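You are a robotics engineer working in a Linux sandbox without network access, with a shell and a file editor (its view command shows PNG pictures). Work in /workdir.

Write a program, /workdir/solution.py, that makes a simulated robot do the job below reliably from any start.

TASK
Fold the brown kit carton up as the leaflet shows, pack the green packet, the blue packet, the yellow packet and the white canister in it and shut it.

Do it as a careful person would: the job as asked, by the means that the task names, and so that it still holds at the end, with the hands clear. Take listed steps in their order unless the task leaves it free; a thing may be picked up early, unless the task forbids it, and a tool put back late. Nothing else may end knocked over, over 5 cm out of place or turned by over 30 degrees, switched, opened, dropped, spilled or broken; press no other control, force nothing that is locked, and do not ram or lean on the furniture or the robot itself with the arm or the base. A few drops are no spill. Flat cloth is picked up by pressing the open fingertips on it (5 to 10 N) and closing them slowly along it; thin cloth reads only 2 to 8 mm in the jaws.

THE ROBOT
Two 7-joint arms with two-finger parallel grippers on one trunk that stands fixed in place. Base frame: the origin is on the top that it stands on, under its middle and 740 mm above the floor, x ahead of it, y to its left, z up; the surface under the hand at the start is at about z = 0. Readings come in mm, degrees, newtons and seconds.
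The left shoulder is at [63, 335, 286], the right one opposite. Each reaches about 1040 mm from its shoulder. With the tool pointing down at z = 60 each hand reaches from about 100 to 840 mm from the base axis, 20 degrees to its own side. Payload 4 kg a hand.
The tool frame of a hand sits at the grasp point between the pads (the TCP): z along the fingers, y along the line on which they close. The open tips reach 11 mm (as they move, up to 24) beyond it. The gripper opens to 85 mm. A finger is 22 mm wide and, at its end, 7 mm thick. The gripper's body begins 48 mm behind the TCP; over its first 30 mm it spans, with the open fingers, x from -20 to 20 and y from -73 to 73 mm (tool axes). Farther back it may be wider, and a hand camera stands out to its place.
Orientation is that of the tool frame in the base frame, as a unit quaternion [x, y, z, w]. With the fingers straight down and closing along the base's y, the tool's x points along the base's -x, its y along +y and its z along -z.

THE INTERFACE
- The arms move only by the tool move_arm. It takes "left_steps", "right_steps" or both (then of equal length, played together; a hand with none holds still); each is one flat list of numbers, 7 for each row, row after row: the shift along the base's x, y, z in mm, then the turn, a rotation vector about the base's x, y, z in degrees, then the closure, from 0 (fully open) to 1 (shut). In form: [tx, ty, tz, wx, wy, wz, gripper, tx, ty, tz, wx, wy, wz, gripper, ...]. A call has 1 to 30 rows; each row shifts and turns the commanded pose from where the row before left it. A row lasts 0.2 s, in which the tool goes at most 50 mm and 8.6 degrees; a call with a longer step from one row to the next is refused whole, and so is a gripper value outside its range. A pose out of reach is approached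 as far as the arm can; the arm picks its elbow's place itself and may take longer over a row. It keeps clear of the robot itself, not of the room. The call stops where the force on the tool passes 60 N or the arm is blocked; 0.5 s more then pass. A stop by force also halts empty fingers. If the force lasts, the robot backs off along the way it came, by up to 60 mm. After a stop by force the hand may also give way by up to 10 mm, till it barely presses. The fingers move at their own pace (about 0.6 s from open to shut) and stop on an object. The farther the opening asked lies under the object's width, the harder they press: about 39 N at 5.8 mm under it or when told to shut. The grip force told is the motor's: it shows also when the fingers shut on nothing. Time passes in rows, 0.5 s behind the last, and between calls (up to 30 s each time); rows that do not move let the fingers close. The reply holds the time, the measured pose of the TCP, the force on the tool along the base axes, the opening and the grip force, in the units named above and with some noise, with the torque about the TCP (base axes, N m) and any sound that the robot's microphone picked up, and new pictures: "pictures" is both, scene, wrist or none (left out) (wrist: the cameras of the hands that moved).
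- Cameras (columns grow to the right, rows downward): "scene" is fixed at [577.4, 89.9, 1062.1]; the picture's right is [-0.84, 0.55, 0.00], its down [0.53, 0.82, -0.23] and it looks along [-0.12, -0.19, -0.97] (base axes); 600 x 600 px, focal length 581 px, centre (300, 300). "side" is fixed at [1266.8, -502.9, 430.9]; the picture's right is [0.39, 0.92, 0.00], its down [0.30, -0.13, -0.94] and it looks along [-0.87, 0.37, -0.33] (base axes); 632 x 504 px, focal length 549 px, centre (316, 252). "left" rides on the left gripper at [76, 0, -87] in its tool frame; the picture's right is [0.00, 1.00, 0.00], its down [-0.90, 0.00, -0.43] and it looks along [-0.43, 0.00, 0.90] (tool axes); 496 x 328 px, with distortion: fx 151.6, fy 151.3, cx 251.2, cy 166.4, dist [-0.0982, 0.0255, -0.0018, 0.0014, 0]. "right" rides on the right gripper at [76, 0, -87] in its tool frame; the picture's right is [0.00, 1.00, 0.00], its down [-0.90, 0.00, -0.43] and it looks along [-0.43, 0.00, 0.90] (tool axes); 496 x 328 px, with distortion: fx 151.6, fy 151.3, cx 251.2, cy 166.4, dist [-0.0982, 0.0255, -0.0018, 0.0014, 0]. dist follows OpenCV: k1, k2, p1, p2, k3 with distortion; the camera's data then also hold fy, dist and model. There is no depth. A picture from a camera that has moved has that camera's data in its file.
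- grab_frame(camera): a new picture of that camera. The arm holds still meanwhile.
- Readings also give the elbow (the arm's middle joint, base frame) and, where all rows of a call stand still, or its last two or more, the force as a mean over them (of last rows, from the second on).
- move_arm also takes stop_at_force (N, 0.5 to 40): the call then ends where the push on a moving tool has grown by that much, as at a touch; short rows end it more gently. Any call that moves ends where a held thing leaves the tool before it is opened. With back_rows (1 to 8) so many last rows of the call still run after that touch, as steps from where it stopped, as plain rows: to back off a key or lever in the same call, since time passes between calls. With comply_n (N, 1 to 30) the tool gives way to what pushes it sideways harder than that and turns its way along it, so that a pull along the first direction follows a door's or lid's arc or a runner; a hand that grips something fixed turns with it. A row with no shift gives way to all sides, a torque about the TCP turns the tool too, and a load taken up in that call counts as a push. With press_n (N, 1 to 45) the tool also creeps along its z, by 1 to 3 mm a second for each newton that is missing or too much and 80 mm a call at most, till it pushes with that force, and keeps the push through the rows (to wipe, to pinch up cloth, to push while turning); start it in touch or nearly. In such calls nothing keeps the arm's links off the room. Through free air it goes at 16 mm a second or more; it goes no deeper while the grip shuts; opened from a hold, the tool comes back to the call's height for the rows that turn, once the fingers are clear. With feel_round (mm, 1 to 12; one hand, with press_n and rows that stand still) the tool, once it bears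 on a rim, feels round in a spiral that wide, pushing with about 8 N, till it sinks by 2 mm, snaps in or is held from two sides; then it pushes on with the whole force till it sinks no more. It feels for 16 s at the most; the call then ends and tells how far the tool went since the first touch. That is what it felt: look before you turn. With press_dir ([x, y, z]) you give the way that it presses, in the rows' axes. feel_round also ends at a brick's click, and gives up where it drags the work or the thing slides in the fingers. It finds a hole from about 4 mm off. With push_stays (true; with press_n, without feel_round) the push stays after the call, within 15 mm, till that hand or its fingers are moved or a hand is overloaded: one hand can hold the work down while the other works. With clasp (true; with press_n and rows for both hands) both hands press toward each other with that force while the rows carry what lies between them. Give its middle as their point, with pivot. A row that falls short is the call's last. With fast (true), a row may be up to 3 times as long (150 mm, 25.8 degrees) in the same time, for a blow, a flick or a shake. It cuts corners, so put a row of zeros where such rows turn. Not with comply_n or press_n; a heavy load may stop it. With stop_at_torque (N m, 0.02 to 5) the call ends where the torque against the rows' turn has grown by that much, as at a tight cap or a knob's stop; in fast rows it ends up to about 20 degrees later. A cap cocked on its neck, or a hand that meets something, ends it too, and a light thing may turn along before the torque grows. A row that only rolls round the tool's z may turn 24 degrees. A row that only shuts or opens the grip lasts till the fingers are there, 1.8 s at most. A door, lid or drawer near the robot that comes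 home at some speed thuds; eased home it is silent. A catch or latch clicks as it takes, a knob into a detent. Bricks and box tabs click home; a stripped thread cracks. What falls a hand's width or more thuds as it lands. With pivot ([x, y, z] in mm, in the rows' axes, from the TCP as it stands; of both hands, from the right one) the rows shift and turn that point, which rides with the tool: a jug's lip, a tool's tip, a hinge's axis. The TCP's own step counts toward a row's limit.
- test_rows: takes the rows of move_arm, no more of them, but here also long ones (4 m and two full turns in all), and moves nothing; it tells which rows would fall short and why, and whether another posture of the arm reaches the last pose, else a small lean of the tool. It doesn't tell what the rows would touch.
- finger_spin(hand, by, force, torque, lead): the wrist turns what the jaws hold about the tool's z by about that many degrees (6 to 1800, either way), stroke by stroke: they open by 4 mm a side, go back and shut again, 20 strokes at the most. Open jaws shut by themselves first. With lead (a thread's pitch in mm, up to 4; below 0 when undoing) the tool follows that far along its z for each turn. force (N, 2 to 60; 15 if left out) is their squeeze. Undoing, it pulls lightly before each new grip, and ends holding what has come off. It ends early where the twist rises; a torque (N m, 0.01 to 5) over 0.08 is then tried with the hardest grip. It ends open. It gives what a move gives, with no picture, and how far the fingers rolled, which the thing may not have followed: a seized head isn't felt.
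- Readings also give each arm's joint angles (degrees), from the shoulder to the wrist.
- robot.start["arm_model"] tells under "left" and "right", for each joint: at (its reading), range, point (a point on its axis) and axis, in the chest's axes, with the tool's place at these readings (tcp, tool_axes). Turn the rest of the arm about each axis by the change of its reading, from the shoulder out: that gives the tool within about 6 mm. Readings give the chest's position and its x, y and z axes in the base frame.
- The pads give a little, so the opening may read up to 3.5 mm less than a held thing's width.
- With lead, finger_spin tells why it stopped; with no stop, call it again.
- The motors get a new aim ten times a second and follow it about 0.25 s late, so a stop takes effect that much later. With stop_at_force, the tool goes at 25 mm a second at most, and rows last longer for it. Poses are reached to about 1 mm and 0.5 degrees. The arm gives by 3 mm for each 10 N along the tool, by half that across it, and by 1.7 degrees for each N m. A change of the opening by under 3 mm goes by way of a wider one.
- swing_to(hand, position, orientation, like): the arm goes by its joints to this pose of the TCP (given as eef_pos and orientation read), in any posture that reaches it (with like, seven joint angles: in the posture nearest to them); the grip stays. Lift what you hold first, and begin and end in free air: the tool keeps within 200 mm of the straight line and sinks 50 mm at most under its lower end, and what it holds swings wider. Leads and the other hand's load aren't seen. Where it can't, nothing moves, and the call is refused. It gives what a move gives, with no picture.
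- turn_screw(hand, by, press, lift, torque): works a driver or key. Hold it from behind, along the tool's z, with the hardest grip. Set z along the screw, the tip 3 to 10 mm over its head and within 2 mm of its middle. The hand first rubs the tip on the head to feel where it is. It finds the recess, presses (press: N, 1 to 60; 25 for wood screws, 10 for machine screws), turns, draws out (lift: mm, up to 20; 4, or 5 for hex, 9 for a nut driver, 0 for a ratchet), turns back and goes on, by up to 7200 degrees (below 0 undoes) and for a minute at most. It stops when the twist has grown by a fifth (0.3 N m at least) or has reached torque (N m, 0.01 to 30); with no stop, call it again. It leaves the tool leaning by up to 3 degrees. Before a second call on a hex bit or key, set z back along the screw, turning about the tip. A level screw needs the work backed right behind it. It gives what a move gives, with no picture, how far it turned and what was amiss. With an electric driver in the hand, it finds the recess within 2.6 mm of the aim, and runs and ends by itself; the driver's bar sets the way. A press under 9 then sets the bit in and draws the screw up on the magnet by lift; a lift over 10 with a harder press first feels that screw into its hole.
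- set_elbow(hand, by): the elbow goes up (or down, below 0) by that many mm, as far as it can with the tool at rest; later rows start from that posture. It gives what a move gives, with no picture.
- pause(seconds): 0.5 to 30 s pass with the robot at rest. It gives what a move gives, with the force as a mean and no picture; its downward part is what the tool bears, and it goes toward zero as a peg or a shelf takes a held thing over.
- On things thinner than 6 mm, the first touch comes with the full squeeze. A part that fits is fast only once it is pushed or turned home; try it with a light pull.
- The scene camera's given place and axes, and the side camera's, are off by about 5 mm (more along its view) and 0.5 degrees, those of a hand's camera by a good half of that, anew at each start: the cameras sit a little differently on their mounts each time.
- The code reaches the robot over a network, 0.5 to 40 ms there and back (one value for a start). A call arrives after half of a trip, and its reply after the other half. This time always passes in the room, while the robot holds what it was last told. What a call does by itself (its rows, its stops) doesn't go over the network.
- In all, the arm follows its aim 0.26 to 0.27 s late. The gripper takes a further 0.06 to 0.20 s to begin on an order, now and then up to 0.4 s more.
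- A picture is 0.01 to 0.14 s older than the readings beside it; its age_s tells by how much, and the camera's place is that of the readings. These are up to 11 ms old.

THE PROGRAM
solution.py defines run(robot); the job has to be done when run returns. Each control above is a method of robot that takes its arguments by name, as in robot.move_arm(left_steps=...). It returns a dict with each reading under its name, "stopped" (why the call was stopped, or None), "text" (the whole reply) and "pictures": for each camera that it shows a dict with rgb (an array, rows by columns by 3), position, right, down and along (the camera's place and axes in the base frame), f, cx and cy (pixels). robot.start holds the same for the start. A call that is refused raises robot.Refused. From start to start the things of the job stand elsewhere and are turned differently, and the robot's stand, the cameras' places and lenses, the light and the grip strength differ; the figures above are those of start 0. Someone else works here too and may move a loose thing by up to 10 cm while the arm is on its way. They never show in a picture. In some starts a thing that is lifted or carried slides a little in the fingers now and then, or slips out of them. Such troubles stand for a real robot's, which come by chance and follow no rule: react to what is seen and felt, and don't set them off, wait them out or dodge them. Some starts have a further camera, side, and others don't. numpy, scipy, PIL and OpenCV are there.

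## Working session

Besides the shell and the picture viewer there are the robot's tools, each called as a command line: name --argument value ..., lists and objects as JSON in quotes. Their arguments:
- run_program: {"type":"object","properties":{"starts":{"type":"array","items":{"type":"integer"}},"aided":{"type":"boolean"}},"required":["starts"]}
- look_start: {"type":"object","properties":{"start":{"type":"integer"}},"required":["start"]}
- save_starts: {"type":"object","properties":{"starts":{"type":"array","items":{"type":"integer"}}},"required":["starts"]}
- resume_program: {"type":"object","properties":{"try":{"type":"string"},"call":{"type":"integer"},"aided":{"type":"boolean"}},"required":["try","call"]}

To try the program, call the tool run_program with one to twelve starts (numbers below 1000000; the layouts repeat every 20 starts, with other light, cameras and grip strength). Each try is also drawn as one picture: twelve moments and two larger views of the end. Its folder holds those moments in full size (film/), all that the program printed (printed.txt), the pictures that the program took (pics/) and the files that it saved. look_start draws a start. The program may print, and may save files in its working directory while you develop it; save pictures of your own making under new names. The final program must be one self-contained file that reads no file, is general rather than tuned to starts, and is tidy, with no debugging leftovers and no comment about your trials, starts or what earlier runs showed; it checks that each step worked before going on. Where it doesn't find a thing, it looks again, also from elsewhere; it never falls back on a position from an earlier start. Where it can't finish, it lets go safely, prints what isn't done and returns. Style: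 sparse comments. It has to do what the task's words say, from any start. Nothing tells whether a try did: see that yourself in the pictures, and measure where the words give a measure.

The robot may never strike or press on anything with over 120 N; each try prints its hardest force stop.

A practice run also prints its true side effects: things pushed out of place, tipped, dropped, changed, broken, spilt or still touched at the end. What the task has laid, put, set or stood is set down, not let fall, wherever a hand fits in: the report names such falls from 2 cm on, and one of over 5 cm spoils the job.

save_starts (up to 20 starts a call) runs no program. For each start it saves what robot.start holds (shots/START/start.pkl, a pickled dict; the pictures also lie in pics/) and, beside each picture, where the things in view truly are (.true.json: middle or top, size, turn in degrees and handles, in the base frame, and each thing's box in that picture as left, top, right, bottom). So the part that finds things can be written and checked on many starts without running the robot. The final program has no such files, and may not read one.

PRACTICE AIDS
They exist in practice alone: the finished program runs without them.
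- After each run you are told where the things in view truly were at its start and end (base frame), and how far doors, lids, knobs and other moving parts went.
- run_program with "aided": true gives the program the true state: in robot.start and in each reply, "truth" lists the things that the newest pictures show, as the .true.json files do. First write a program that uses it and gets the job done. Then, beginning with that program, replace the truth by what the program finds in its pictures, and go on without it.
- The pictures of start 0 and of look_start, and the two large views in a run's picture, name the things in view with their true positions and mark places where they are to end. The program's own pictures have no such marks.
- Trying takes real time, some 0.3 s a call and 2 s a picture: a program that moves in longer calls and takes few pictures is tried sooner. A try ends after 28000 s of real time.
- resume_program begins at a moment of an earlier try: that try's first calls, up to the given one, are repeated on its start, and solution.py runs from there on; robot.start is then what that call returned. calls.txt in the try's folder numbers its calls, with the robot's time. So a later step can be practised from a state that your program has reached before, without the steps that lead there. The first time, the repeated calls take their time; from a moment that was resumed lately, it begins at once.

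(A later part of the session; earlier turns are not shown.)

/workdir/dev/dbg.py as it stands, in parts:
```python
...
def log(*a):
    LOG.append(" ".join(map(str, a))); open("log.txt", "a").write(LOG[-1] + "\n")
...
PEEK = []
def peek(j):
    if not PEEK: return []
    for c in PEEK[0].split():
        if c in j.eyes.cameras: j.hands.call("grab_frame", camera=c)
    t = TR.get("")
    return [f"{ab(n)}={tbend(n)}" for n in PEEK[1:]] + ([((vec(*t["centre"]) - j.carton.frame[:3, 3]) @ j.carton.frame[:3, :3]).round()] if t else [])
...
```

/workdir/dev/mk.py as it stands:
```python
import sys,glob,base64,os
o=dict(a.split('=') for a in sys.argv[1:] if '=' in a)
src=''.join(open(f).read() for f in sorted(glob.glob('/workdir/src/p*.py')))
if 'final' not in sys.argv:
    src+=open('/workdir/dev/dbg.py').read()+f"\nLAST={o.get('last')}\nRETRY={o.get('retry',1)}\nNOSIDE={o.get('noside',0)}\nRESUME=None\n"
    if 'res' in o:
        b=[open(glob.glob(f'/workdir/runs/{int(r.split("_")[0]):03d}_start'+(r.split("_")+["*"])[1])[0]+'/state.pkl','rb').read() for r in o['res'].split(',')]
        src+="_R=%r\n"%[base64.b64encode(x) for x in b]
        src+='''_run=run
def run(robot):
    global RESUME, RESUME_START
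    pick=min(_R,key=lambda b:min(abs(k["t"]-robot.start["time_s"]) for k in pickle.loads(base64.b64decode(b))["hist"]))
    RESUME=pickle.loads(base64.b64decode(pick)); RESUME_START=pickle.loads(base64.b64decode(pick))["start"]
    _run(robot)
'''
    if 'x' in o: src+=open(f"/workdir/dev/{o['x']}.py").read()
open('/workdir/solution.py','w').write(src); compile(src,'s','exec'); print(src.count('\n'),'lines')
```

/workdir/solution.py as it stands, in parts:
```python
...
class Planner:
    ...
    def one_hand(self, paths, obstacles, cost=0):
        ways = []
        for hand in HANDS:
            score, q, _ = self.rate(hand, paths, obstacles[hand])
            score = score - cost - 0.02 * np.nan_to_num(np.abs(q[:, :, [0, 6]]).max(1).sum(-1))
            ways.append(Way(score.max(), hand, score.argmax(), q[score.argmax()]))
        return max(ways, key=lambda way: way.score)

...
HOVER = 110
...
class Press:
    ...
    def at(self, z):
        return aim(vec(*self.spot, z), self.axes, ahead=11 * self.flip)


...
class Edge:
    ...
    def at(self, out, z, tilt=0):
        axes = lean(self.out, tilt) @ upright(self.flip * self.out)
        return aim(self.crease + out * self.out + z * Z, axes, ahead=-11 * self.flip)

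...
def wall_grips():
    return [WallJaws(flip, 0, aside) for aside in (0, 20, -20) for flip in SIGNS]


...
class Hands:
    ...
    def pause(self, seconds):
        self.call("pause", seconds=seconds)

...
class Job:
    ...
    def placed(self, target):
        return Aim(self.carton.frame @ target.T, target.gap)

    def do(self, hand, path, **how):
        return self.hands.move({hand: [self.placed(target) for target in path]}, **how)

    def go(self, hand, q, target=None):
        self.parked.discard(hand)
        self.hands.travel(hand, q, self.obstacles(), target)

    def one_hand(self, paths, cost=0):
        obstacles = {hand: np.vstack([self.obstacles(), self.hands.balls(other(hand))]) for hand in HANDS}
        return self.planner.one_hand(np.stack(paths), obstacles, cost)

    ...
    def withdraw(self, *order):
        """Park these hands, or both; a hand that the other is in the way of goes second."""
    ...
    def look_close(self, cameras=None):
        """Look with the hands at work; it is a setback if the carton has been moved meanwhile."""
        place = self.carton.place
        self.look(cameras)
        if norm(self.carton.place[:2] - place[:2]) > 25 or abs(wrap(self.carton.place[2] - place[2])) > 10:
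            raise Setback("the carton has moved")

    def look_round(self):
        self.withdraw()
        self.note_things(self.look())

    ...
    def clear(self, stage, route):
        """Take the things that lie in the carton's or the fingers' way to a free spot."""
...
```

View /workdir/tmp/m.png

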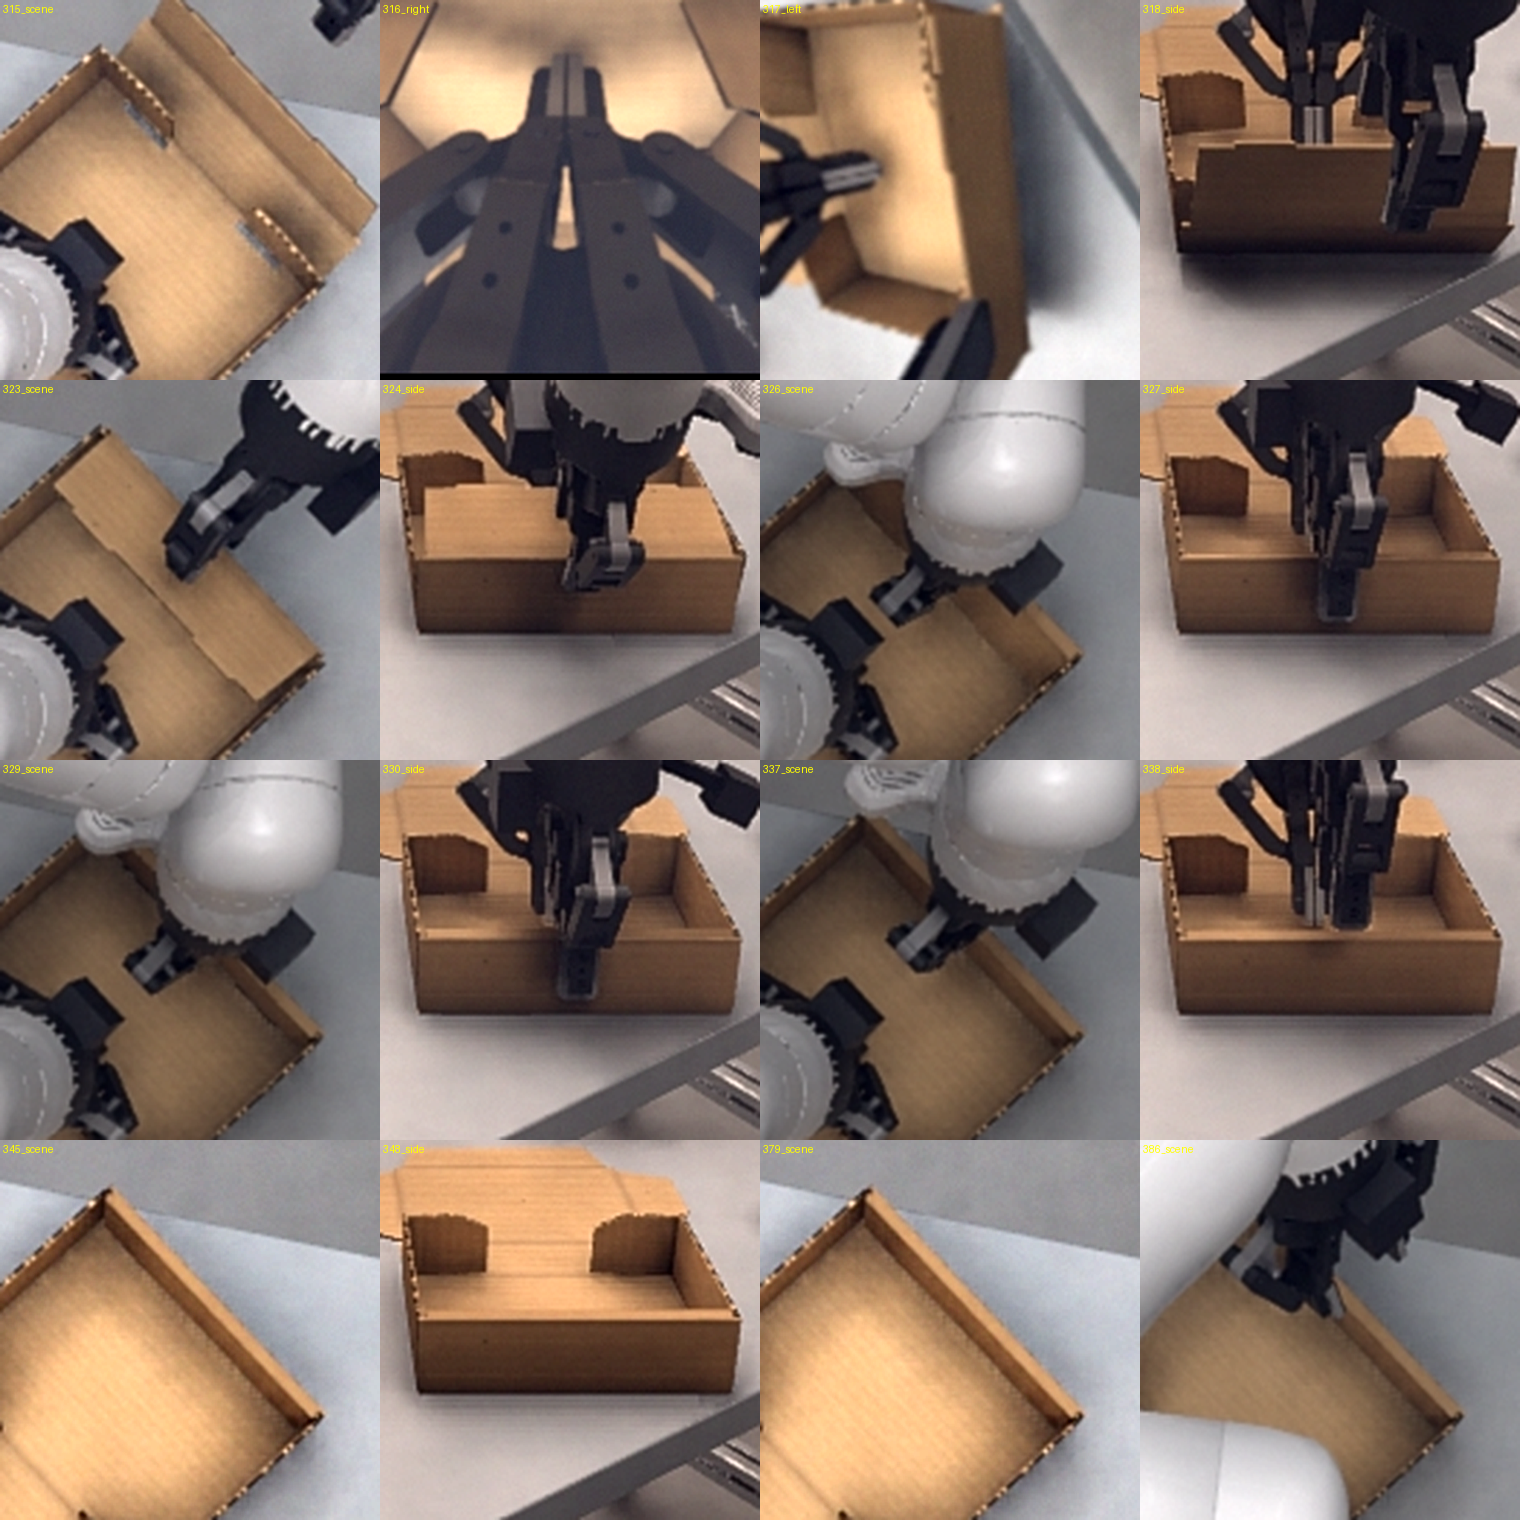

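```bash
cd /workdir; for s in 403 404 408 409 411 412 413 414 415 416 417 419; do echo $s $(grep "STEP 17" runs/060_start$s/log.txt | cut -c1-28) $(grep END runs/060_start$s/log.txt | cut -d' ' -f7-13); done; awk '/^STEP 17/{f=1} f' runs/060_start414/log.txt | cut -c1-200; grep "STEP 17" runs/060_start414/log.txt; cat runs/060_start414/calls.txt | sed -n '470,560p' | tr '\n' ';' | cut -c1-2500
```

```text
403 STEP 17 call 622 t=1255 real fr=90 to=83 in=97 ba=88 li=93 fl=85 s+=89
404 STEP 17 call 644 t=1248 real fr=89 to=88 in=91 ba=87 li=93 fl=86 s+=89
408 STEP 17 call 489 t=955 real= fr=90 to=81 in=98 ba=87 li=93 fl=87 s+=89
409 STEP 17 call 565 t=1088 real fr=90 to=80 in=99 ba=87 li=92 fl=87 s+=89
411 STEP 17 call 647 t=1246 real fr=90 to=81 in=98 ba=87 li=92 fl=87 s+=89
412 STEP 17 call 506 t=997 real= fr=90 to=81 in=98 ba=87 li=93 fl=87 s+=89
413 STEP 17 call 594 t=1121 real fr=89 to=89 in=90 ba=88 li=94 fl=86 s+=89
414 STEP 17 call 574 t=1056 real fr=90 to=82 in=98 ba=88 li=94 fl=86 s+=89
415 STEP 17 call 670 t=1220 real fr=90 to=81 in=99 ba=87 li=93 fl=86 s+=89
416 STEP 17 call 577 t=1078 real fr=90 to=82 in=97 ba=87 li=93 fl=87 s+=89
417 STEP 17 call 621 t=1249 real fr=90 to=80 in=99 ba=87 li=93 fl=87 s+=89
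419 STEP 17 call 545 t=1062 real fr=90 to=83 in=98 ba=89 li=92 fl=87 s+=89
STEP 17 call 574 t=1056 real=1217 shutting the lid
      do shut 577 right 0.2
  579 1062s look a0.98 [ 377. -141. -120.] err [ 1.6 -1.4  0.4] e--=85/88
      do 580 r [67.6 80.6 56.1] F [-2. -0. 16.] w0.2 q3 1>1 q6 65 ba=30.2 li=-1.3 fl=48.7 w+=88.2 w-=83.8 [-1.  1.  2.]
      do shut 584 left 0.0
  588 1071s look a0.92 [ 378. -141. -120.] err [1.5 0.3 0.1] w+=88/88 e--=88/88
  engage right left Tuck F [ 0.  0. 15.]
      do 589 l [-181.2   17.4   39.3] F [-1.  1.  0.] w0.0 q3 -24>-25 q6 56 oF [-0.  1. 16.] ba=34.6 li=0.2 fl=49.0 w+=88.2 w-=83.8 [ 1. -0.  2.]
      do 592 l [-149.8   18.5   81.6] F [-0. -0.  0.] w0.0 q3 -24>-25 q6 55 oF [ 0.  0. 15.] ba=50.2 li=3.5 fl=48.8 w+=88.2 w-=83.8 [ 1. -0.  2.]
      do 595 l [-104.4   16.9  105.2] F [-1. -0.  0.] w0.0 q3 -24>-18 q6 52 oF [ 1. -0. 16.] ba=74.7 li=5.6 fl=48.8 w+=88.2 w-=83.8 [ 1. -1.  2.]
      do 598 l [-54.5  17.8 101.9] F [-3. -0.  2.] w0.0 q3 -24>-16 q6 50 oF [-0. -0. 16.] ba=90.5 li=24.4 fl=48.8 w+=88.2 w-=83.8 [ 3. -1.  2.]
      do 601 l [-24.6  18.3  72.6] F [-0.  1.  2.] w0.0 q3 -24>-16 q6 46 oF [-0.  1. 15.] ba=90.5 li=64.3 fl=48.8 w+=88.2 w-=86.9 [ 3. -1.  2.]
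      do 604 r [42.4 46.8 96.9] F [0. 0. 1.] w69.9 q3 1>2 q6 58 oF [-0.  0.  2.] ba=90.5 li=65.1 fl=50.2 w+=88.2 w-=87.0 [ 3. -1.  2.]
      do 607 l [-84.9  45.2  33.3] F [-0.  0. -0.] w0.0 q3 -24>-2 q6 51 oF [-1.  1.  1.] ba=90.5 li=65.0 fl=50.4 w+=88.2 w-=87.0 [ 3. -1.  2.]
      do 610 r [32.7 45.7 88.8] F [ 3. -1.  2.] w70.2 q3 1>1 q6 58 oF [-2. -0. -0.] ba=88.7 li=66.6 fl=68.6 w+=88.2 w-=86.9 [ 0. -3.  2.]
      do 613 r [26.9 45.7 81.8] F [ 3. -0.  1.] w70.2 q3 1>3 q6 54 oF [-3.  0.  0.] ba=88.5 li=68.4 fl=86.4 w+=88.2 w-=87.0 [ 1. -2.  2.]
      do 616 r [23.1 44.8 76.5] F [ 2. -1.  1.] w70.2 q3 1>5 q6 51 oF [-3.  0. -0.] ba=86.9 li=72.3 fl=95.0 w+=88.2 w-=87.1 [ 1. -2.  2.]
      do 619 r [21.4 44.8 75.4] F [3. 1. 1.] w71.0 q3 1>5 q6 50 oF [-4. -1.  0.] ba=86.6 li=73.0 fl=98.2 w+=88.2 w-=87.1 [ 1. -2.  2.]
      do 622 r [21.7 43.9 69.7] F [ 2. -0.  1.] w70.3 q3 1>6 q6 48 oF [-4. -0. -0.] ba=85.8 li=76.8 fl=99.9 w+=88.2 w-=87.1 [ 1. -4.  2.]
      do 625 r [21.6 43.8 67. ] F [ 4. -1.  4.] w71.1 q3 1>6 q6 49 oF [-4.  0. -0.] ba=85.9 li=78.4 fl=99.6 w+=88.2 w-=87.1 [ 1. -3.  2.]
  ! 628 move_arm ['stopped in row 3 (right hand): the held thing left the tool; the commanded pose is now the measured one']
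      do 629 r [23.5 45.1 64.7] F [ 2. -1.  5.] w70.9 q3 1>4 q6 51 oF [-2.  2. -0.] ba=86.4 li=82.3 fl=92.5 w+=88.2 w-=87.1 [ 1. -2.  2.]
      do 632 r [39.3 45.2 54.7] F [-1. -0.  9.] w70.8 q3 1>1 q6 52 oF [-0. -0.  0.] ba=87.9 li=92.7 fl=86.8 w+=88.1 w-=87.1 [10. -3.  2.]
  ! 636 move_arm ['stopped in row 3 (right hand): the held thing left the tool; the commanded pose is now the measured one']
      do 637 r [ 42.8  44.8 113.3] F [0. 0. 0.] w70.1 q3 1>1 q6 60 oF [-1.  0.  1.] ba=87.5 li=93.8 fl=85.7 w+=88.1 w-=87.1 [10. -3.  2.]
      do 640 l [-97.4  44.9 108.4] F [-1. -0.  0.] w0.0 q3 -24>-1 q6 60 oF [1. 0. 0.] ba=87.5 li=93.8 fl=85.7 w+=88.1 w-=87.1 [10. -3.  2.]
  650 1128s look a0.96 [ 369. -150. -120.] err [ 1.2 -0.6  0.5] ba=88/88 li=96/94 fl=50/86 w+=84/88 e-+=111/90 w-=89/88
PRINT END call 650 real 1353 fr=90 to=82 in=98 ba=88 li=94 fl=86 s+=89 w+=88 e++=90 e-+=90 s-=89 w-=88 e+-=90 e--=90
STEP 17 call 574 t=1056 real=1217 shutting the lid
470 903.8 s move_arm;471 904.8 s move_arm;472 908.1 s swing_to;473 910.5 s swing_to;474 910.5 s grab_frame;475 910.6 s grab_frame;476 910.6 s grab_frame;477 910.6 s grab_frame;478 914.4 s grab_frame;479 914.4 s grab_frame;480 914.4 s grab_frame;481 914.5 s grab_frame;482 919.4 s swing_to;483 921.0 s swing_to;484 922.7 s move_arm;485 922.7 s grab_frame;486 922.8 s grab_frame;487 922.8 s grab_frame;488 922.8 s grab_frame;489 926.2 s move_arm;490 928.2 s move_arm;491 929.9 s move_arm;492 933.9 s move_arm;493 935.0 s move_arm;494 936.9 s move_arm;495 938.4 s move_arm;496 939.5 s move_arm;497 939.5 s grab_frame;498 939.6 s grab_frame;499 942.7 s swing_to;500 944.9 s swing_to;501 945.0 s grab_frame;502 945.0 s grab_frame;503 945.0 s grab_frame;504 945.0 s grab_frame;505 950.2 s swing_to;506 953.4 s swing_to;507 954.9 s move_arm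;508 954.9 s grab_frame;509 955.0 s grab_frame;510 955.0 s grab_frame;511 955.0 s grab_frame;512 958.4 s move_arm;513 960.4 s move_arm;514 962.1 s move_arm;515 966.0 s move_arm;516 967.2 s move_arm;517 968.8 s move_arm;518 970.5 s move_arm;519 971.8 s move_arm;520 971.8 s grab_frame;521 971.9 s grab_frame;522 975.0 s swing_to;523 978.2 s swing_to;524 978.2 s grab_frame;525 978.2 s grab_frame;526 978.2 s grab_frame;527 978.2 s grab_frame;528 983.1 s swing_to;529 986.0 s swing_to;530 987.5 s move_arm;531 987.5 s grab_frame;532 987.6 s grab_frame;533 987.6 s grab_frame;534 987.6 s grab_frame;535 999.2 s swing_to;536 999.2 s grab_frame;537 999.2 s grab_frame;538 999.3 s grab_frame;539 999.3 s grab_frame;540 1002.5 s move_arm;541 1004.5 s move_arm;542 1006.2 s move_arm;543 1012.0 s move_arm;544 1013.1 s move_arm;545 1015.1 s move_arm;546 1016.6 s move_arm;547 1017.8 s move_arm;548 1017.8 s grab_frame;549 1017.8 s grab_frame;550 1020.5 s swing_to;551 1023.2 s swing_to;552 1023.2 s grab_frame;553 1023.3 s grab_frame;554 1023.3 s grab_frame;555 1023.3 s grab_frame;556 1028.9 s swing_to;557 1031.8 s swing_to;558 1033.3 s move_arm;559 1033.3 s grab_frame;560 1033.3 s grab_frame;
```

```bash
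cd /workdir; python3 - <<'E'
s=open('dev/mk.py').read()
s=s.replace("    if 'x' in o: src+=open(f\"/workdir/dev/{o['x']}.py\").read()\n","")
s=s.replace("open('/workdir/solution.py'","if 'x' in o: src+=open(f\"/workdir/dev/{o['x']}.py\").read()\nopen('/workdir/solution.py'")
open('dev/mk.py','w').write(s)
E
tail -4 dev/mk.py | cut -c1-150
cat > dev/x_seat.py <<'E'

def seat(self, trials):
    self.look_round()
    tools = wall_grips()
    way = self.one_hand([[self.carton.frame @ t.at(65, z, 0).T for z in (HOVER, 50)] for t in tools], np.linspace(0, 4, len(tools)))
    hand, tool = way.hand, tools[way.index]
    self.go(hand, way.q[0], self.placed(tool.at(65, HOVER, 0)))
    self.look_close()
    PEEK[:] = ["scene side left right", "front", "top", "inner", "back", "lid", "flap"]
    log("SEAT", way.index, *peek(self))
    for x, z, dwell in trials:
        self.do(hand, [tool.at(x, 62, 0)])
        self.do(hand, [tool.at(x, z, 0)], step=4, settle=4)
        self.hands.pause(dwell)
        self.do(hand, [tool.at(x, 62, 0)], step=4)
        self.do(hand, [tool.at(x, HOVER, 0)])
    self.withdraw()
    self.hands.pause(30)
    log("SEATED", *peek(self))
    PEEK.clear()
_steps = Job.steps
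def steps(self):
    s = _steps(self)
    if int(self.hands.robot.start["left_eef_pos"][1] * 10) % 2:
        s.insert(9, ("seat1", lambda: seat(self, [(65, 42, 2), (65, 42, 20)])))
    return s + [("seat2", lambda: seat(self, [(66, 47, 2), (66, 42, 2), (66, 42, 20)]))]
Job.steps = steps
E
python3 dev/mk.py noside=1 x=x_seat
```

```text
    _run(robot)
'''
if 'x' in o: src+=open(f"/workdir/dev/{o['x']}.py").read()
open('/workdir/solution.py','w').write(src); compile(src,'s','exec'); print(src.count('\n'),'lines')
2090 lines
```

run_program --starts '[512,513,515,517,518,529]' --aided true

```text
start 512: the program ran to its end; ended at 1214 s after 748 calls; force stops 0; side effects: none; picture: runs/062_start512/film.png
truly, at the start (base frame, mm): brown kit carton middle [335.0, -37.0, 2.0], turned 104.0 degrees; green packet middle [568.0, -134.0, 9.0], turned 37.0 degrees; brown kit carton inside top [333.0, -37.0, 3.0], turned 104.0 degrees; blue packet middle [621.0, -289.0, 9.0], turned 44.0 degrees; yellow packet middle [241.0, 208.0, 9.0], turned 68.0 degrees; white canister middle [179.0, 245.0, 9.0], turned -37.0 degrees; brown kit carton right front ear middle [401.0, 100.0, 2.0], turned to -0.0 degrees (shut 90.0, open 0.0); brown kit carton left side middle [364.0, -149.0, 2.0], turned to 0.0 degrees (shut 90.0, open 0.0); brown kit carton left front ear middle [458.0, -125.0, 2.0], turned to -0.0 degrees (shut 90.0, open 0.0); brown kit carton left back ear middle [271.0, -173.0, 2.0], turned to 0.0 degrees (shut 90.0, open 0.0); brown kit carton inner wall middle [482.0, 1.0, 2.0], turned to -0.0 degrees (shut 90.0, open 0.0); brown kit carton wall top middle [455.0, -6.0, 2.0], turned to -0.0 degrees (shut 90.0, open 0.0); brown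 kit carton right side middle [306.0, 76.0, 2.0], turned to 0.0 degrees (shut 90.0, open 0.0); brown kit carton front wall middle [428.0, -13.0, 2.0], turned to -0.0 degrees (shut 90.0, open 0.0); brown kit carton back wall middle [242.0, -61.0, 2.0], turned to -0.0 degrees (shut 90.0, open 0.0); brown kit carton left lid wing middle [177.0, -186.0, 2.0], turned to 0.0 degrees (shut 90.0, open 0.0)
truly, at the end (base frame, mm): carton leaflet middle [450.0, -583.0, 133.0], turned 147.0 degrees; brown kit carton wall top middle [307.0, -252.0, 51.0], turned to 83.6 degrees (shut 90.0, open 0.0)
truly, parts that move: brown kit carton right front ear turns from 90 (shut) to 0 (open) degrees: -0 at the start, -14.4 to 153.1 on the way, 89.6 at the end; brown kit carton left side turns from 90 (shut) to 0 (open) degrees: 0 at the start, 0 to 141.7 on the way, 89.3 at the end; brown kit carton left front ear turns from 90 (shut) to 0 (open) degrees: -0 at the start, -15.9 to 153.4 on the way, 89.6 at the end; brown kit carton left back ear turns from 90 (shut) to 0 (open) degrees: 0 at the start, -15.9 to 152.5 on the way, 89.6 at the end; brown kit carton inner wall turns from 90 (shut) to 0 (open) degrees: -0 at the start, -1.3 to 107.7 on the way, 96.7 at the end; brown kit carton wall top turns from 90 (shut) to 0 (open) degrees: -0 at the start, -0.1 to 97.1 on the way, 83.6 at the end; brown kit carton right side turns from 90 (shut) to 0 (open) degrees: 0 at the start, 0 to 141.5 on the way, 89.3 at the end; brown kit carton front wall turns from 90 (shut) to 0 (open) degrees: -0 at the start, -0 to 90.5 on the way, 89.5 at the end
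END call 748 real 1180 fr=90 to=84 in=97 ba=87 li=93 fl=85 s+=89 w+=88 e++=90 e-+=89 s-=89 w-=88 e+-=90 e--=90

start 513: the program ran to its end; ended at 1281 s after 757 calls; force stops 0; side effects: none; picture: runs/062_start513/film.png
truly, at the start (base frame, mm): brown kit carton middle [252.0, -54.0, 2.0], turned 138.0 degrees; green packet middle [448.0, -158.0, 9.0], turned 150.0 degrees; brown kit carton inside top [251.0, -55.0, 3.0], turned 138.0 degrees; blue packet middle [369.0, -232.0, 9.0], turned 8.0 degrees; yellow packet middle [150.0, 125.0, 9.0], turned -68.0 degrees; white canister middle [41.0, 124.0, 9.0], turned 159.0 degrees; brown kit carton inner wall middle [353.0, 58.0, 2.0], turned to -0.0 degrees (shut 90.0, open 0.0); brown kit carton wall top middle [335.0, 38.0, 2.0], turned to -0.0 degrees (shut 90.0, open 0.0); brown kit carton front wall middle [316.0, 17.0, 2.0], turned to -0.0 degrees (shut 90.0, open 0.0); carton leaflet middle [294.0, -560.0, 133.0], turned 147.0 degrees; brown kit carton left front ear middle [403.0, -60.0, 2.0], turned to -0.0 degrees (shut 90.0, open 0.0); brown kit carton left back ear middle [273.0, -203.0, 2.0], turned to 0.0 degrees (shut 90.0, open 0.0); brown kit carton right front ear middle [231.0, 96.0, 2.0], turned to -0.0 degrees (shut 90.0, open 0.0); brown kit carton left side middle [338.0, -132.0, 2.0], turned to 0.0 degrees (shut 90.0, open 0.0); brown kit carton left lid wing middle [202.0, -266.0, 2.0], turned to 0.0 degrees (shut 90.0, open 0.0); brown kit carton right side middle [166.0, 24.0, 2.0], turned to 0.0 degrees (shut 90.0, open 0.0)
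truly, at the end (base frame, mm): carton leaflet middle [294.0, -560.0, 133.0], turned 147.0 degrees; brown kit carton wall top middle [266.0, -334.0, 51.0], turned to 88.9 degrees (shut 90.0, open 0.0); brown kit carton front wall middle [264.0, -337.0, 26.0], turned to 89.4 degrees (shut 90.0, open 0.0); brown kit carton lid flap middle [270.0, -327.0, 29.0], turned to 86.4 degrees (shut 90.0, open 0.0); brown kit carton inner wall middle [267.0, -331.0, 27.0], turned to 90.4 degrees (shut 90.0, open 0.0); brown kit carton right side middle [379.0, -319.0, 26.0], turned to 89.3 degrees (shut 90.0, open 0.0); brown kit carton lid middle [302.0, -268.0, 50.0], turned to 93.1 degrees (shut 90.0, open 0.0)
truly, parts that move: brown kit carton inner wall turns from 90 (shut) to 0 (open) degrees: -0 at the start, -0.8 to 110.5 on the way, 90.4 at the end; brown kit carton wall top turns from 90 (shut) to 0 (open) degrees: -0 at the start, -0.1 to 97.8 on the way, 88.9 at the end; brown kit carton front wall turns from 90 (shut) to 0 (open) degrees: -0 at the start, -0 to 91.9 on the way, 89.4 at the end; brown kit carton left front ear turns from 90 (shut) to 0 (open) degrees: -0 at the start, -11.7 to 152 on the way, 89.6 at the end; brown kit carton left back ear turns from 90 (shut) to 0 (open) degrees: 0 at the start, -11.7 to 154.4 on the way, 89.4 at the end; brown kit carton right front ear turns from 90 (shut) to 0 (open) degrees: -0 at the start, -17.9 to 152.1 on the way, 89.6 at the end; brown kit carton left side turns from 90 (shut) to 0 (open) degrees: 0 at the start, 0 to 140.2 on the way, 89.3 at the end; brown kit carton left lid wing turns from 90 (shut) to 0 (open) degrees: 0 at the start, 0 to 148.7 on the way, 86.8 at the end
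END call 757 real 1225 fr=89 to=89 in=90 ba=87 li=93 fl=86 s+=89 w+=88 e++=90 e-+=89 s-=89 w-=87 e+-=90 e--=89

start 515: the program ran to its end; ended at 1364 s after 757 calls; force stops 0; side effects: none; picture: runs/062_start515/film.png
truly, at the start (base frame, mm): brown kit carton middle [239.0, -58.0, 2.0], turned 114.0 degrees; green packet middle [384.0, -219.0, 9.0], turned 151.0 degrees; brown kit carton inside top [238.0, -59.0, 3.0], turned 114.0 degrees; blue packet middle [481.0, -187.0, 9.0], turned 171.0 degrees; yellow packet middle [72.0, 70.0, 9.0], turned -3.0 degrees; white canister middle [116.0, 140.0, 9.0], turned -48.0 degrees; carton leaflet middle [317.0, -525.0, 133.0], turned 135.0 degrees; brown kit carton inner wall middle [378.0, 3.0, 2.0], turned to -0.0 degrees (shut 90.0, open 0.0); brown kit carton left front ear middle [375.0, -125.0, 2.0], turned to -0.0 degrees (shut 90.0, open 0.0); brown kit carton wall top middle [353.0, -8.0, 2.0], turned to -0.0 degrees (shut 90.0, open 0.0); brown kit carton right front ear middle [281.0, 87.0, 2.0], turned to -0.0 degrees (shut 90.0, open 0.0); brown kit carton front wall middle [327.0, -19.0, 2.0], turned to -0.0 degrees (shut 90.0, open 0.0); brown kit carton left side middle [287.0, -164.0, 2.0], turned to 0.0 degrees (shut 90.0, open 0.0); brown kit carton left back ear middle [199.0, -203.0, 2.0], turned to 0.0 degrees (shut 90.0, open 0.0); brown kit carton right side middle [192.0, 48.0, 2.0], turned to 0.0 degrees (shut 90.0, open 0.0)
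truly, at the end (base frame, mm): brown kit carton middle [303.0, -192.0, 2.0], turned -32.0 degrees; green packet middle [344.0, -182.0, 12.0], turned -123.0 degrees; brown kit carton inside top [304.0, -191.0, 3.0], turned -32.0 degrees; blue packet middle [293.0, -151.0, 12.0], turned -122.0 degrees; yellow packet middle [310.0, -232.0, 12.0], turned 58.0 degrees; white canister middle [263.0, -199.0, 12.0], turned -50.0 degrees; carton leaflet middle [317.0, -525.0, 133.0], turned 135.0 degrees; brown kit carton right front ear middle [320.0, -283.0, 26.0], turned to 89.6 degrees (shut 90.0, open 0.0); brown kit carton wall top middle [267.0, -250.0, 51.0], turned to 86.2 degrees (shut 90.0, open 0.0)
truly, parts that move: brown kit carton inner wall turns from 90 (shut) to 0 (open) degrees: -0 at the start, -0.8 to 109.7 on the way, 94.3 at the end; brown kit carton left front ear turns from 90 (shut) to 0 (open) degrees: -0 at the start, -13.6 to 153.7 on the way, 89.6 at the end; brown kit carton wall top turns from 90 (shut) to 0 (open) degrees: -0 at the start, -0.1 to 97.4 on the way, 86.2 at the end; brown kit carton right front ear turns from 90 (shut) to 0 (open) degrees: -0 at the start, -17.3 to 152.1 on the way, 89.6 at the end; brown kit carton front wall turns from 90 (shut) to 0 (open) degrees: -0 at the start, -0 to 91.1 on the way, 89.5 at the end; brown kit carton left side turns from 90 (shut) to 0 (open) degrees: 0 at the start, 0 to 141.1 on the way, 89.5 at the end; brown kit carton left back ear turns from 90 (shut) to 0 (open) degrees: 0 at the start, -13.6 to 153.1 on the way, 89.4 at the end; brown kit carton right side turns from 90 (shut) to 0 (open) degrees: 0 at the start, 0 to 142.3 on the way, 89.5 at the end
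END call 757 real 1243 fr=90 to=86 in=94 ba=88 li=94 fl=84 s+=90 w+=88 e++=90 e-+=89 s-=90 w-=88 e+-=90 e--=89

start 517: the program ran to its end; ended at 1295 s after 703 calls; force stops 0; side effects: none; picture: runs/062_start517/film.png
truly, at the start (base frame, mm): brown kit carton middle [269.0, -285.0, 2.0], turned 93.0 degrees; green packet middle [212.0, -477.0, 9.0], turned -148.0 degrees; brown kit carton inside top [267.0, -285.0, 3.0], turned 93.0 degrees; blue packet middle [299.0, -514.0, 9.0], turned 91.0 degrees; yellow packet middle [242.0, 63.0, 9.0], turned -104.0 degrees; white canister middle [232.0, -64.0, 9.0], turned -151.0 degrees; brown kit carton left front ear middle [372.0, -396.0, 2.0], turned to -0.0 degrees (shut 90.0, open 0.0); brown kit carton left side middle [274.0, -401.0, 2.0], turned to 0.0 degrees (shut 90.0, open 0.0); brown kit carton wall top middle [393.0, -279.0, 2.0], turned to -0.0 degrees (shut 90.0, open 0.0); brown kit carton inner wall middle [420.0, -278.0, 2.0], turned to -0.0 degrees (shut 90.0, open 0.0); brown kit carton front wall middle [365.0, -280.0, 2.0], turned to -0.0 degrees (shut 90.0, open 0.0); brown kit carton left back ear middle [179.0, -405.0, 2.0], turned to 0.0 degrees (shut 90.0, open 0.0); brown kit carton right front ear middle [361.0, -164.0, 2.0], turned to -0.0 degrees (shut 90.0, open 0.0); brown kit carton back wall middle [173.0, -289.0, 2.0], turned to -0.0 degrees (shut 90.0, open 0.0); brown kit carton left lid wing middle [84.0, -399.0, 2.0], turned to 0.0 degrees (shut 90.0, open 0.0); brown kit carton right side middle [264.0, -169.0, 2.0], turned to 0.0 degrees (shut 90.0, open 0.0)
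truly, at the end (base frame, mm): brown kit carton middle [267.0, -315.0, 2.0], turned -31.0 degrees; green packet middle [306.0, -303.0, 12.0], turned -121.0 degrees; brown kit carton inside top [268.0, -313.0, 3.0], turned -31.0 degrees; blue packet middle [255.0, -272.0, 12.0], turned -122.0 degrees; yellow packet middle [273.0, -354.0, 12.0], turned -122.0 degrees; white canister middle [225.0, -324.0, 12.0], turned 147.0 degrees; brown kit carton wall top middle [231.0, -373.0, 50.0], turned to 91.4 degrees (shut 90.0, open 0.0); brown kit carton right front ear middle [284.0, -406.0, 26.0], turned to 89.6 degrees (shut 90.0, open 0.0); brown kit carton right lid wing middle [344.0, -357.0, 31.0], turned to 88.1 degrees (shut 90.0, open 0.0); brown kit carton right side middle [345.0, -362.0, 26.0], turned to 89.4 degrees (shut 90.0, open 0.0); brown kit carton front wall middle [229.0, -376.0, 26.0], turned to 89.5 degrees (shut 90.0, open 0.0); brown kit carton lid flap middle [235.0, -366.0, 29.0], turned to 85.0 degrees (shut 90.0, open 0.0); brown kit carton inner wall middle [233.0, -370.0, 26.0], turned to 89.1 degrees (shut 90.0, open 0.0); brown kit carton lid middle [270.0, -309.0, 50.0], turned to 93.3 degrees (shut 90.0, open 0.0); brown kit carton left front ear middle [178.0, -340.0, 26.0], turned to 89.6 degrees (shut 90.0, open 0.0); brown kit carton right back ear middle [357.0, -290.0, 26.0], turned to 89.4 degrees (shut 90.0, open 0.0)
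truly, parts that move: brown kit carton left front ear turns from 90 (shut) to 0 (open) degrees: -0 at the start, -12.9 to 153 on the way, 89.6 at the end; brown kit carton left side turns from 90 (shut) to 0 (open) degrees: 0 at the start, 0 to 140.7 on the way, 88.9 at the end; brown kit carton wall top turns from 90 (shut) to 0 (open) degrees: -0 at the start, -0 to 97.9 on the way, 91.4 at the end; brown kit carton inner wall turns from 90 (shut) to 0 (open) degrees: -0 at the start, -0.4 to 108.1 on the way, 89.1 at the end; brown kit carton front wall turns from 90 (shut) to 0 (open) degrees: -0 at the start, -0 to 91.4 on the way, 89.5 at the end; brown kit carton left back ear turns from 90 (shut) to 0 (open) degrees: 0 at the start, -12.8 to 152.4 on the way, 89.6 at the end; brown kit carton right front ear turns from 90 (shut) to 0 (open) degrees: -0 at the start, -17.9 to 154.6 on the way, 89.6 at the end; brown kit carton back wall turns from 90 (shut) to 0 (open) degrees: -0 at the start, -0.1 to 90.5 on the way, 87.4 at the end
END call 703 real 1167 fr=90 to=91 in=89 ba=87 li=93 fl=85 s+=89 w+=88 e++=90 e-+=89 s-=89 w-=88 e+-=90 e--=90

start 518: the program ran to its end; ended at 1190 s after 723 calls; force stops 0; side effects: none; picture: runs/062_start518/film.png
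truly, at the start (base frame, mm): brown kit carton middle [407.0, -48.0, 2.0], turned 129.0 degrees; green packet middle [557.0, -217.0, 9.0], turned 176.0 degrees; brown kit carton inside top [405.0, -49.0, 3.0], turned 129.0 degrees; blue packet middle [603.0, -136.0, 9.0], turned -126.0 degrees; yellow packet middle [189.0, 29.0, 9.0], turned -33.0 degrees; white canister middle [191.0, 183.0, 9.0], turned 89.0 degrees; brown kit carton right front ear middle [410.0, 104.0, 2.0], turned to -0.0 degrees (shut 90.0, open 0.0); brown kit carton wall top middle [503.0, 30.0, 2.0], turned to -0.0 degrees (shut 90.0, open 0.0); brown kit carton inner wall middle [525.0, 48.0, 2.0], turned to -0.0 degrees (shut 90.0, open 0.0); brown kit carton front wall middle [482.0, 13.0, 2.0], turned to -0.0 degrees (shut 90.0, open 0.0); brown kit carton right side middle [334.0, 43.0, 2.0], turned to 0.0 degrees (shut 90.0, open 0.0); brown kit carton left back ear middle [405.0, -198.0, 2.0], turned to 0.0 degrees (shut 90.0, open 0.0); brown kit carton left side middle [480.0, -138.0, 2.0], turned to 0.0 degrees (shut 90.0, open 0.0); brown kit carton left lid wing middle [325.0, -249.0, 2.0], turned to 0.0 degrees (shut 90.0, open 0.0); carton leaflet middle [439.0, -549.0, 133.0], turned 152.0 degrees; brown kit carton left front ear middle [555.0, -77.0, 2.0], turned to -0.0 degrees (shut 90.0, open 0.0)
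truly, at the end (base frame, mm): carton leaflet middle [439.0, -549.0, 133.0], turned 152.0 degrees; brown kit carton wall top middle [337.0, -252.0, 51.0], turned to 81.6 degrees (shut 90.0, open 0.0)
truly, parts that move: brown kit carton right front ear turns from 90 (shut) to 0 (open) degrees: -0 at the start, -18.2 to 153.6 on the way, 89.6 at the end; brown kit carton wall top turns from 90 (shut) to 0 (open) degrees: -0 at the start, -0 to 97.3 on the way, 81.6 at the end; brown kit carton inner wall turns from 90 (shut) to 0 (open) degrees: -0 at the start, -0.9 to 108.4 on the way, 98.8 at the end; brown kit carton front wall turns from 90 (shut) to 0 (open) degrees: -0 at the start, -0 to 91.7 on the way, 89.6 at the end; brown kit carton right side turns from 90 (shut) to 0 (open) degrees: 0 at the start, 0 to 142.6 on the way, 89.2 at the end; brown kit carton left back ear turns from 90 (shut) to 0 (open) degrees: 0 at the start, -11.8 to 152.8 on the way, 89.5 at the end; brown kit carton left side turns from 90 (shut) to 0 (open) degrees: 0 at the start, 0 to 140.2 on the way, 89.2 at the end; brown kit carton left lid wing turns from 90 (shut) to 0 (open) degrees: 0 at the start, 0 to 147.9 on the way, 86.4 at the end
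Setback: the jaws did not get the green packet alone
Setback: the blue packet slipped out
END call 723 real 1181 fr=90 to=82 in=99 ba=87 li=92 fl=86 s+=89 w+=88 e++=90 e-+=89 s-=89 w-=86 e+-=90 e--=90

start 529: the program ran to its end; ended at 1225 s after 688 calls; force stops 0; side effects: none; picture: runs/062_start529/film.png
truly, at the start (base frame, mm): brown kit carton middle [360.0, -290.0, 2.0], turned 54.0 degrees; green packet middle [288.0, -477.0, 9.0], turned 46.0 degrees; brown kit carton inside top [359.0, -289.0, 3.0], turned 54.0 degrees; blue packet middle [336.0, -653.0, 9.0], turned -40.0 degrees; yellow packet middle [392.0, -20.0, 9.0], turned -35.0 degrees; white canister middle [326.0, -39.0, 9.0], turned 170.0 degrees; brown kit carton left front ear middle [371.0, -441.0, 2.0], turned to -0.0 degrees (shut 90.0, open 0.0); brown kit carton inner wall middle [483.0, -379.0, 2.0], turned to -0.0 degrees (shut 90.0, open 0.0); brown kit carton right back ear middle [351.0, -140.0, 2.0], turned to 0.0 degrees (shut 90.0, open 0.0); brown kit carton wall top middle [461.0, -363.0, 2.0], turned to -0.0 degrees (shut 90.0, open 0.0); brown kit carton right lid wing middle [268.0, -93.0, 2.0], turned to 0.0 degrees (shut 90.0, open 0.0); brown kit carton front wall middle [438.0, -347.0, 2.0], turned to -0.0 degrees (shut 90.0, open 0.0); brown kit carton right side middle [429.0, -196.0, 2.0], turned to 0.0 degrees (shut 90.0, open 0.0); brown kit carton left side middle [292.0, -384.0, 2.0], turned to 0.0 degrees (shut 90.0, open 0.0); brown kit carton back wall middle [282.0, -234.0, 2.0], turned to -0.0 degrees (shut 90.0, open 0.0); brown kit carton lid middle [209.0, -180.0, 2.0], turned to -0.0 degrees (shut 90.0, open 0.0)
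truly, at the end (base frame, mm): brown kit carton middle [412.0, -150.0, 2.0], turned -16.0 degrees; green packet middle [447.0, -128.0, 12.0], turned 74.0 degrees; brown kit carton inside top [413.0, -148.0, 3.0], turned -16.0 degrees; blue packet middle [390.0, -116.0, 12.0], turned 74.0 degrees; yellow packet middle [432.0, -183.0, 12.0], turned -106.0 degrees; white canister middle [374.0, -169.0, 12.0], turned -168.0 degrees; carton leaflet middle [72.0, -752.0, 133.0], turned 104.0 degrees
truly, parts that move: brown kit carton left front ear turns from 90 (shut) to 0 (open) degrees: -0 at the start, -17.2 to 152.6 on the way, 89.6 at the end; brown kit carton inner wall turns from 90 (shut) to 0 (open) degrees: -0 at the start, -1.6 to 107.7 on the way, 90.9 at the end; brown kit carton right back ear turns from 90 (shut) to 0 (open) degrees: 0 at the start, -10.1 to 151.5 on the way, 89.4 at the end; brown kit carton wall top turns from 90 (shut) to 0 (open) degrees: -0 at the start, -0 to 97.3 on the way, 89.7 at the end; brown kit carton right lid wing turns from 90 (shut) to 0 (open) degrees: 0 at the start, 0 to 146.9 on the way, 87.8 at the end; brown kit carton front wall turns from 90 (shut) to 0 (open) degrees: -0 at the start, -0.1 to 91.7 on the way, 89.5 at the end; brown kit carton right side turns from 90 (shut) to 0 (open) degrees: 0 at the start, 0 to 139.4 on the way, 89.2 at the end; brown kit carton left side turns from 90 (shut) to 0 (open) degrees: 0 at the start, 0 to 142.2 on the way, 89.3 at the end
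Setback: the white canister does not lie still
Setback: the white canister slipped out
END call 688 real 1134 fr=90 to=90 in=91 ba=88 li=93 fl=86 s+=89 w+=88 e++=90 e-+=89 s-=89 w-=88 e+-=90 e--=89
```

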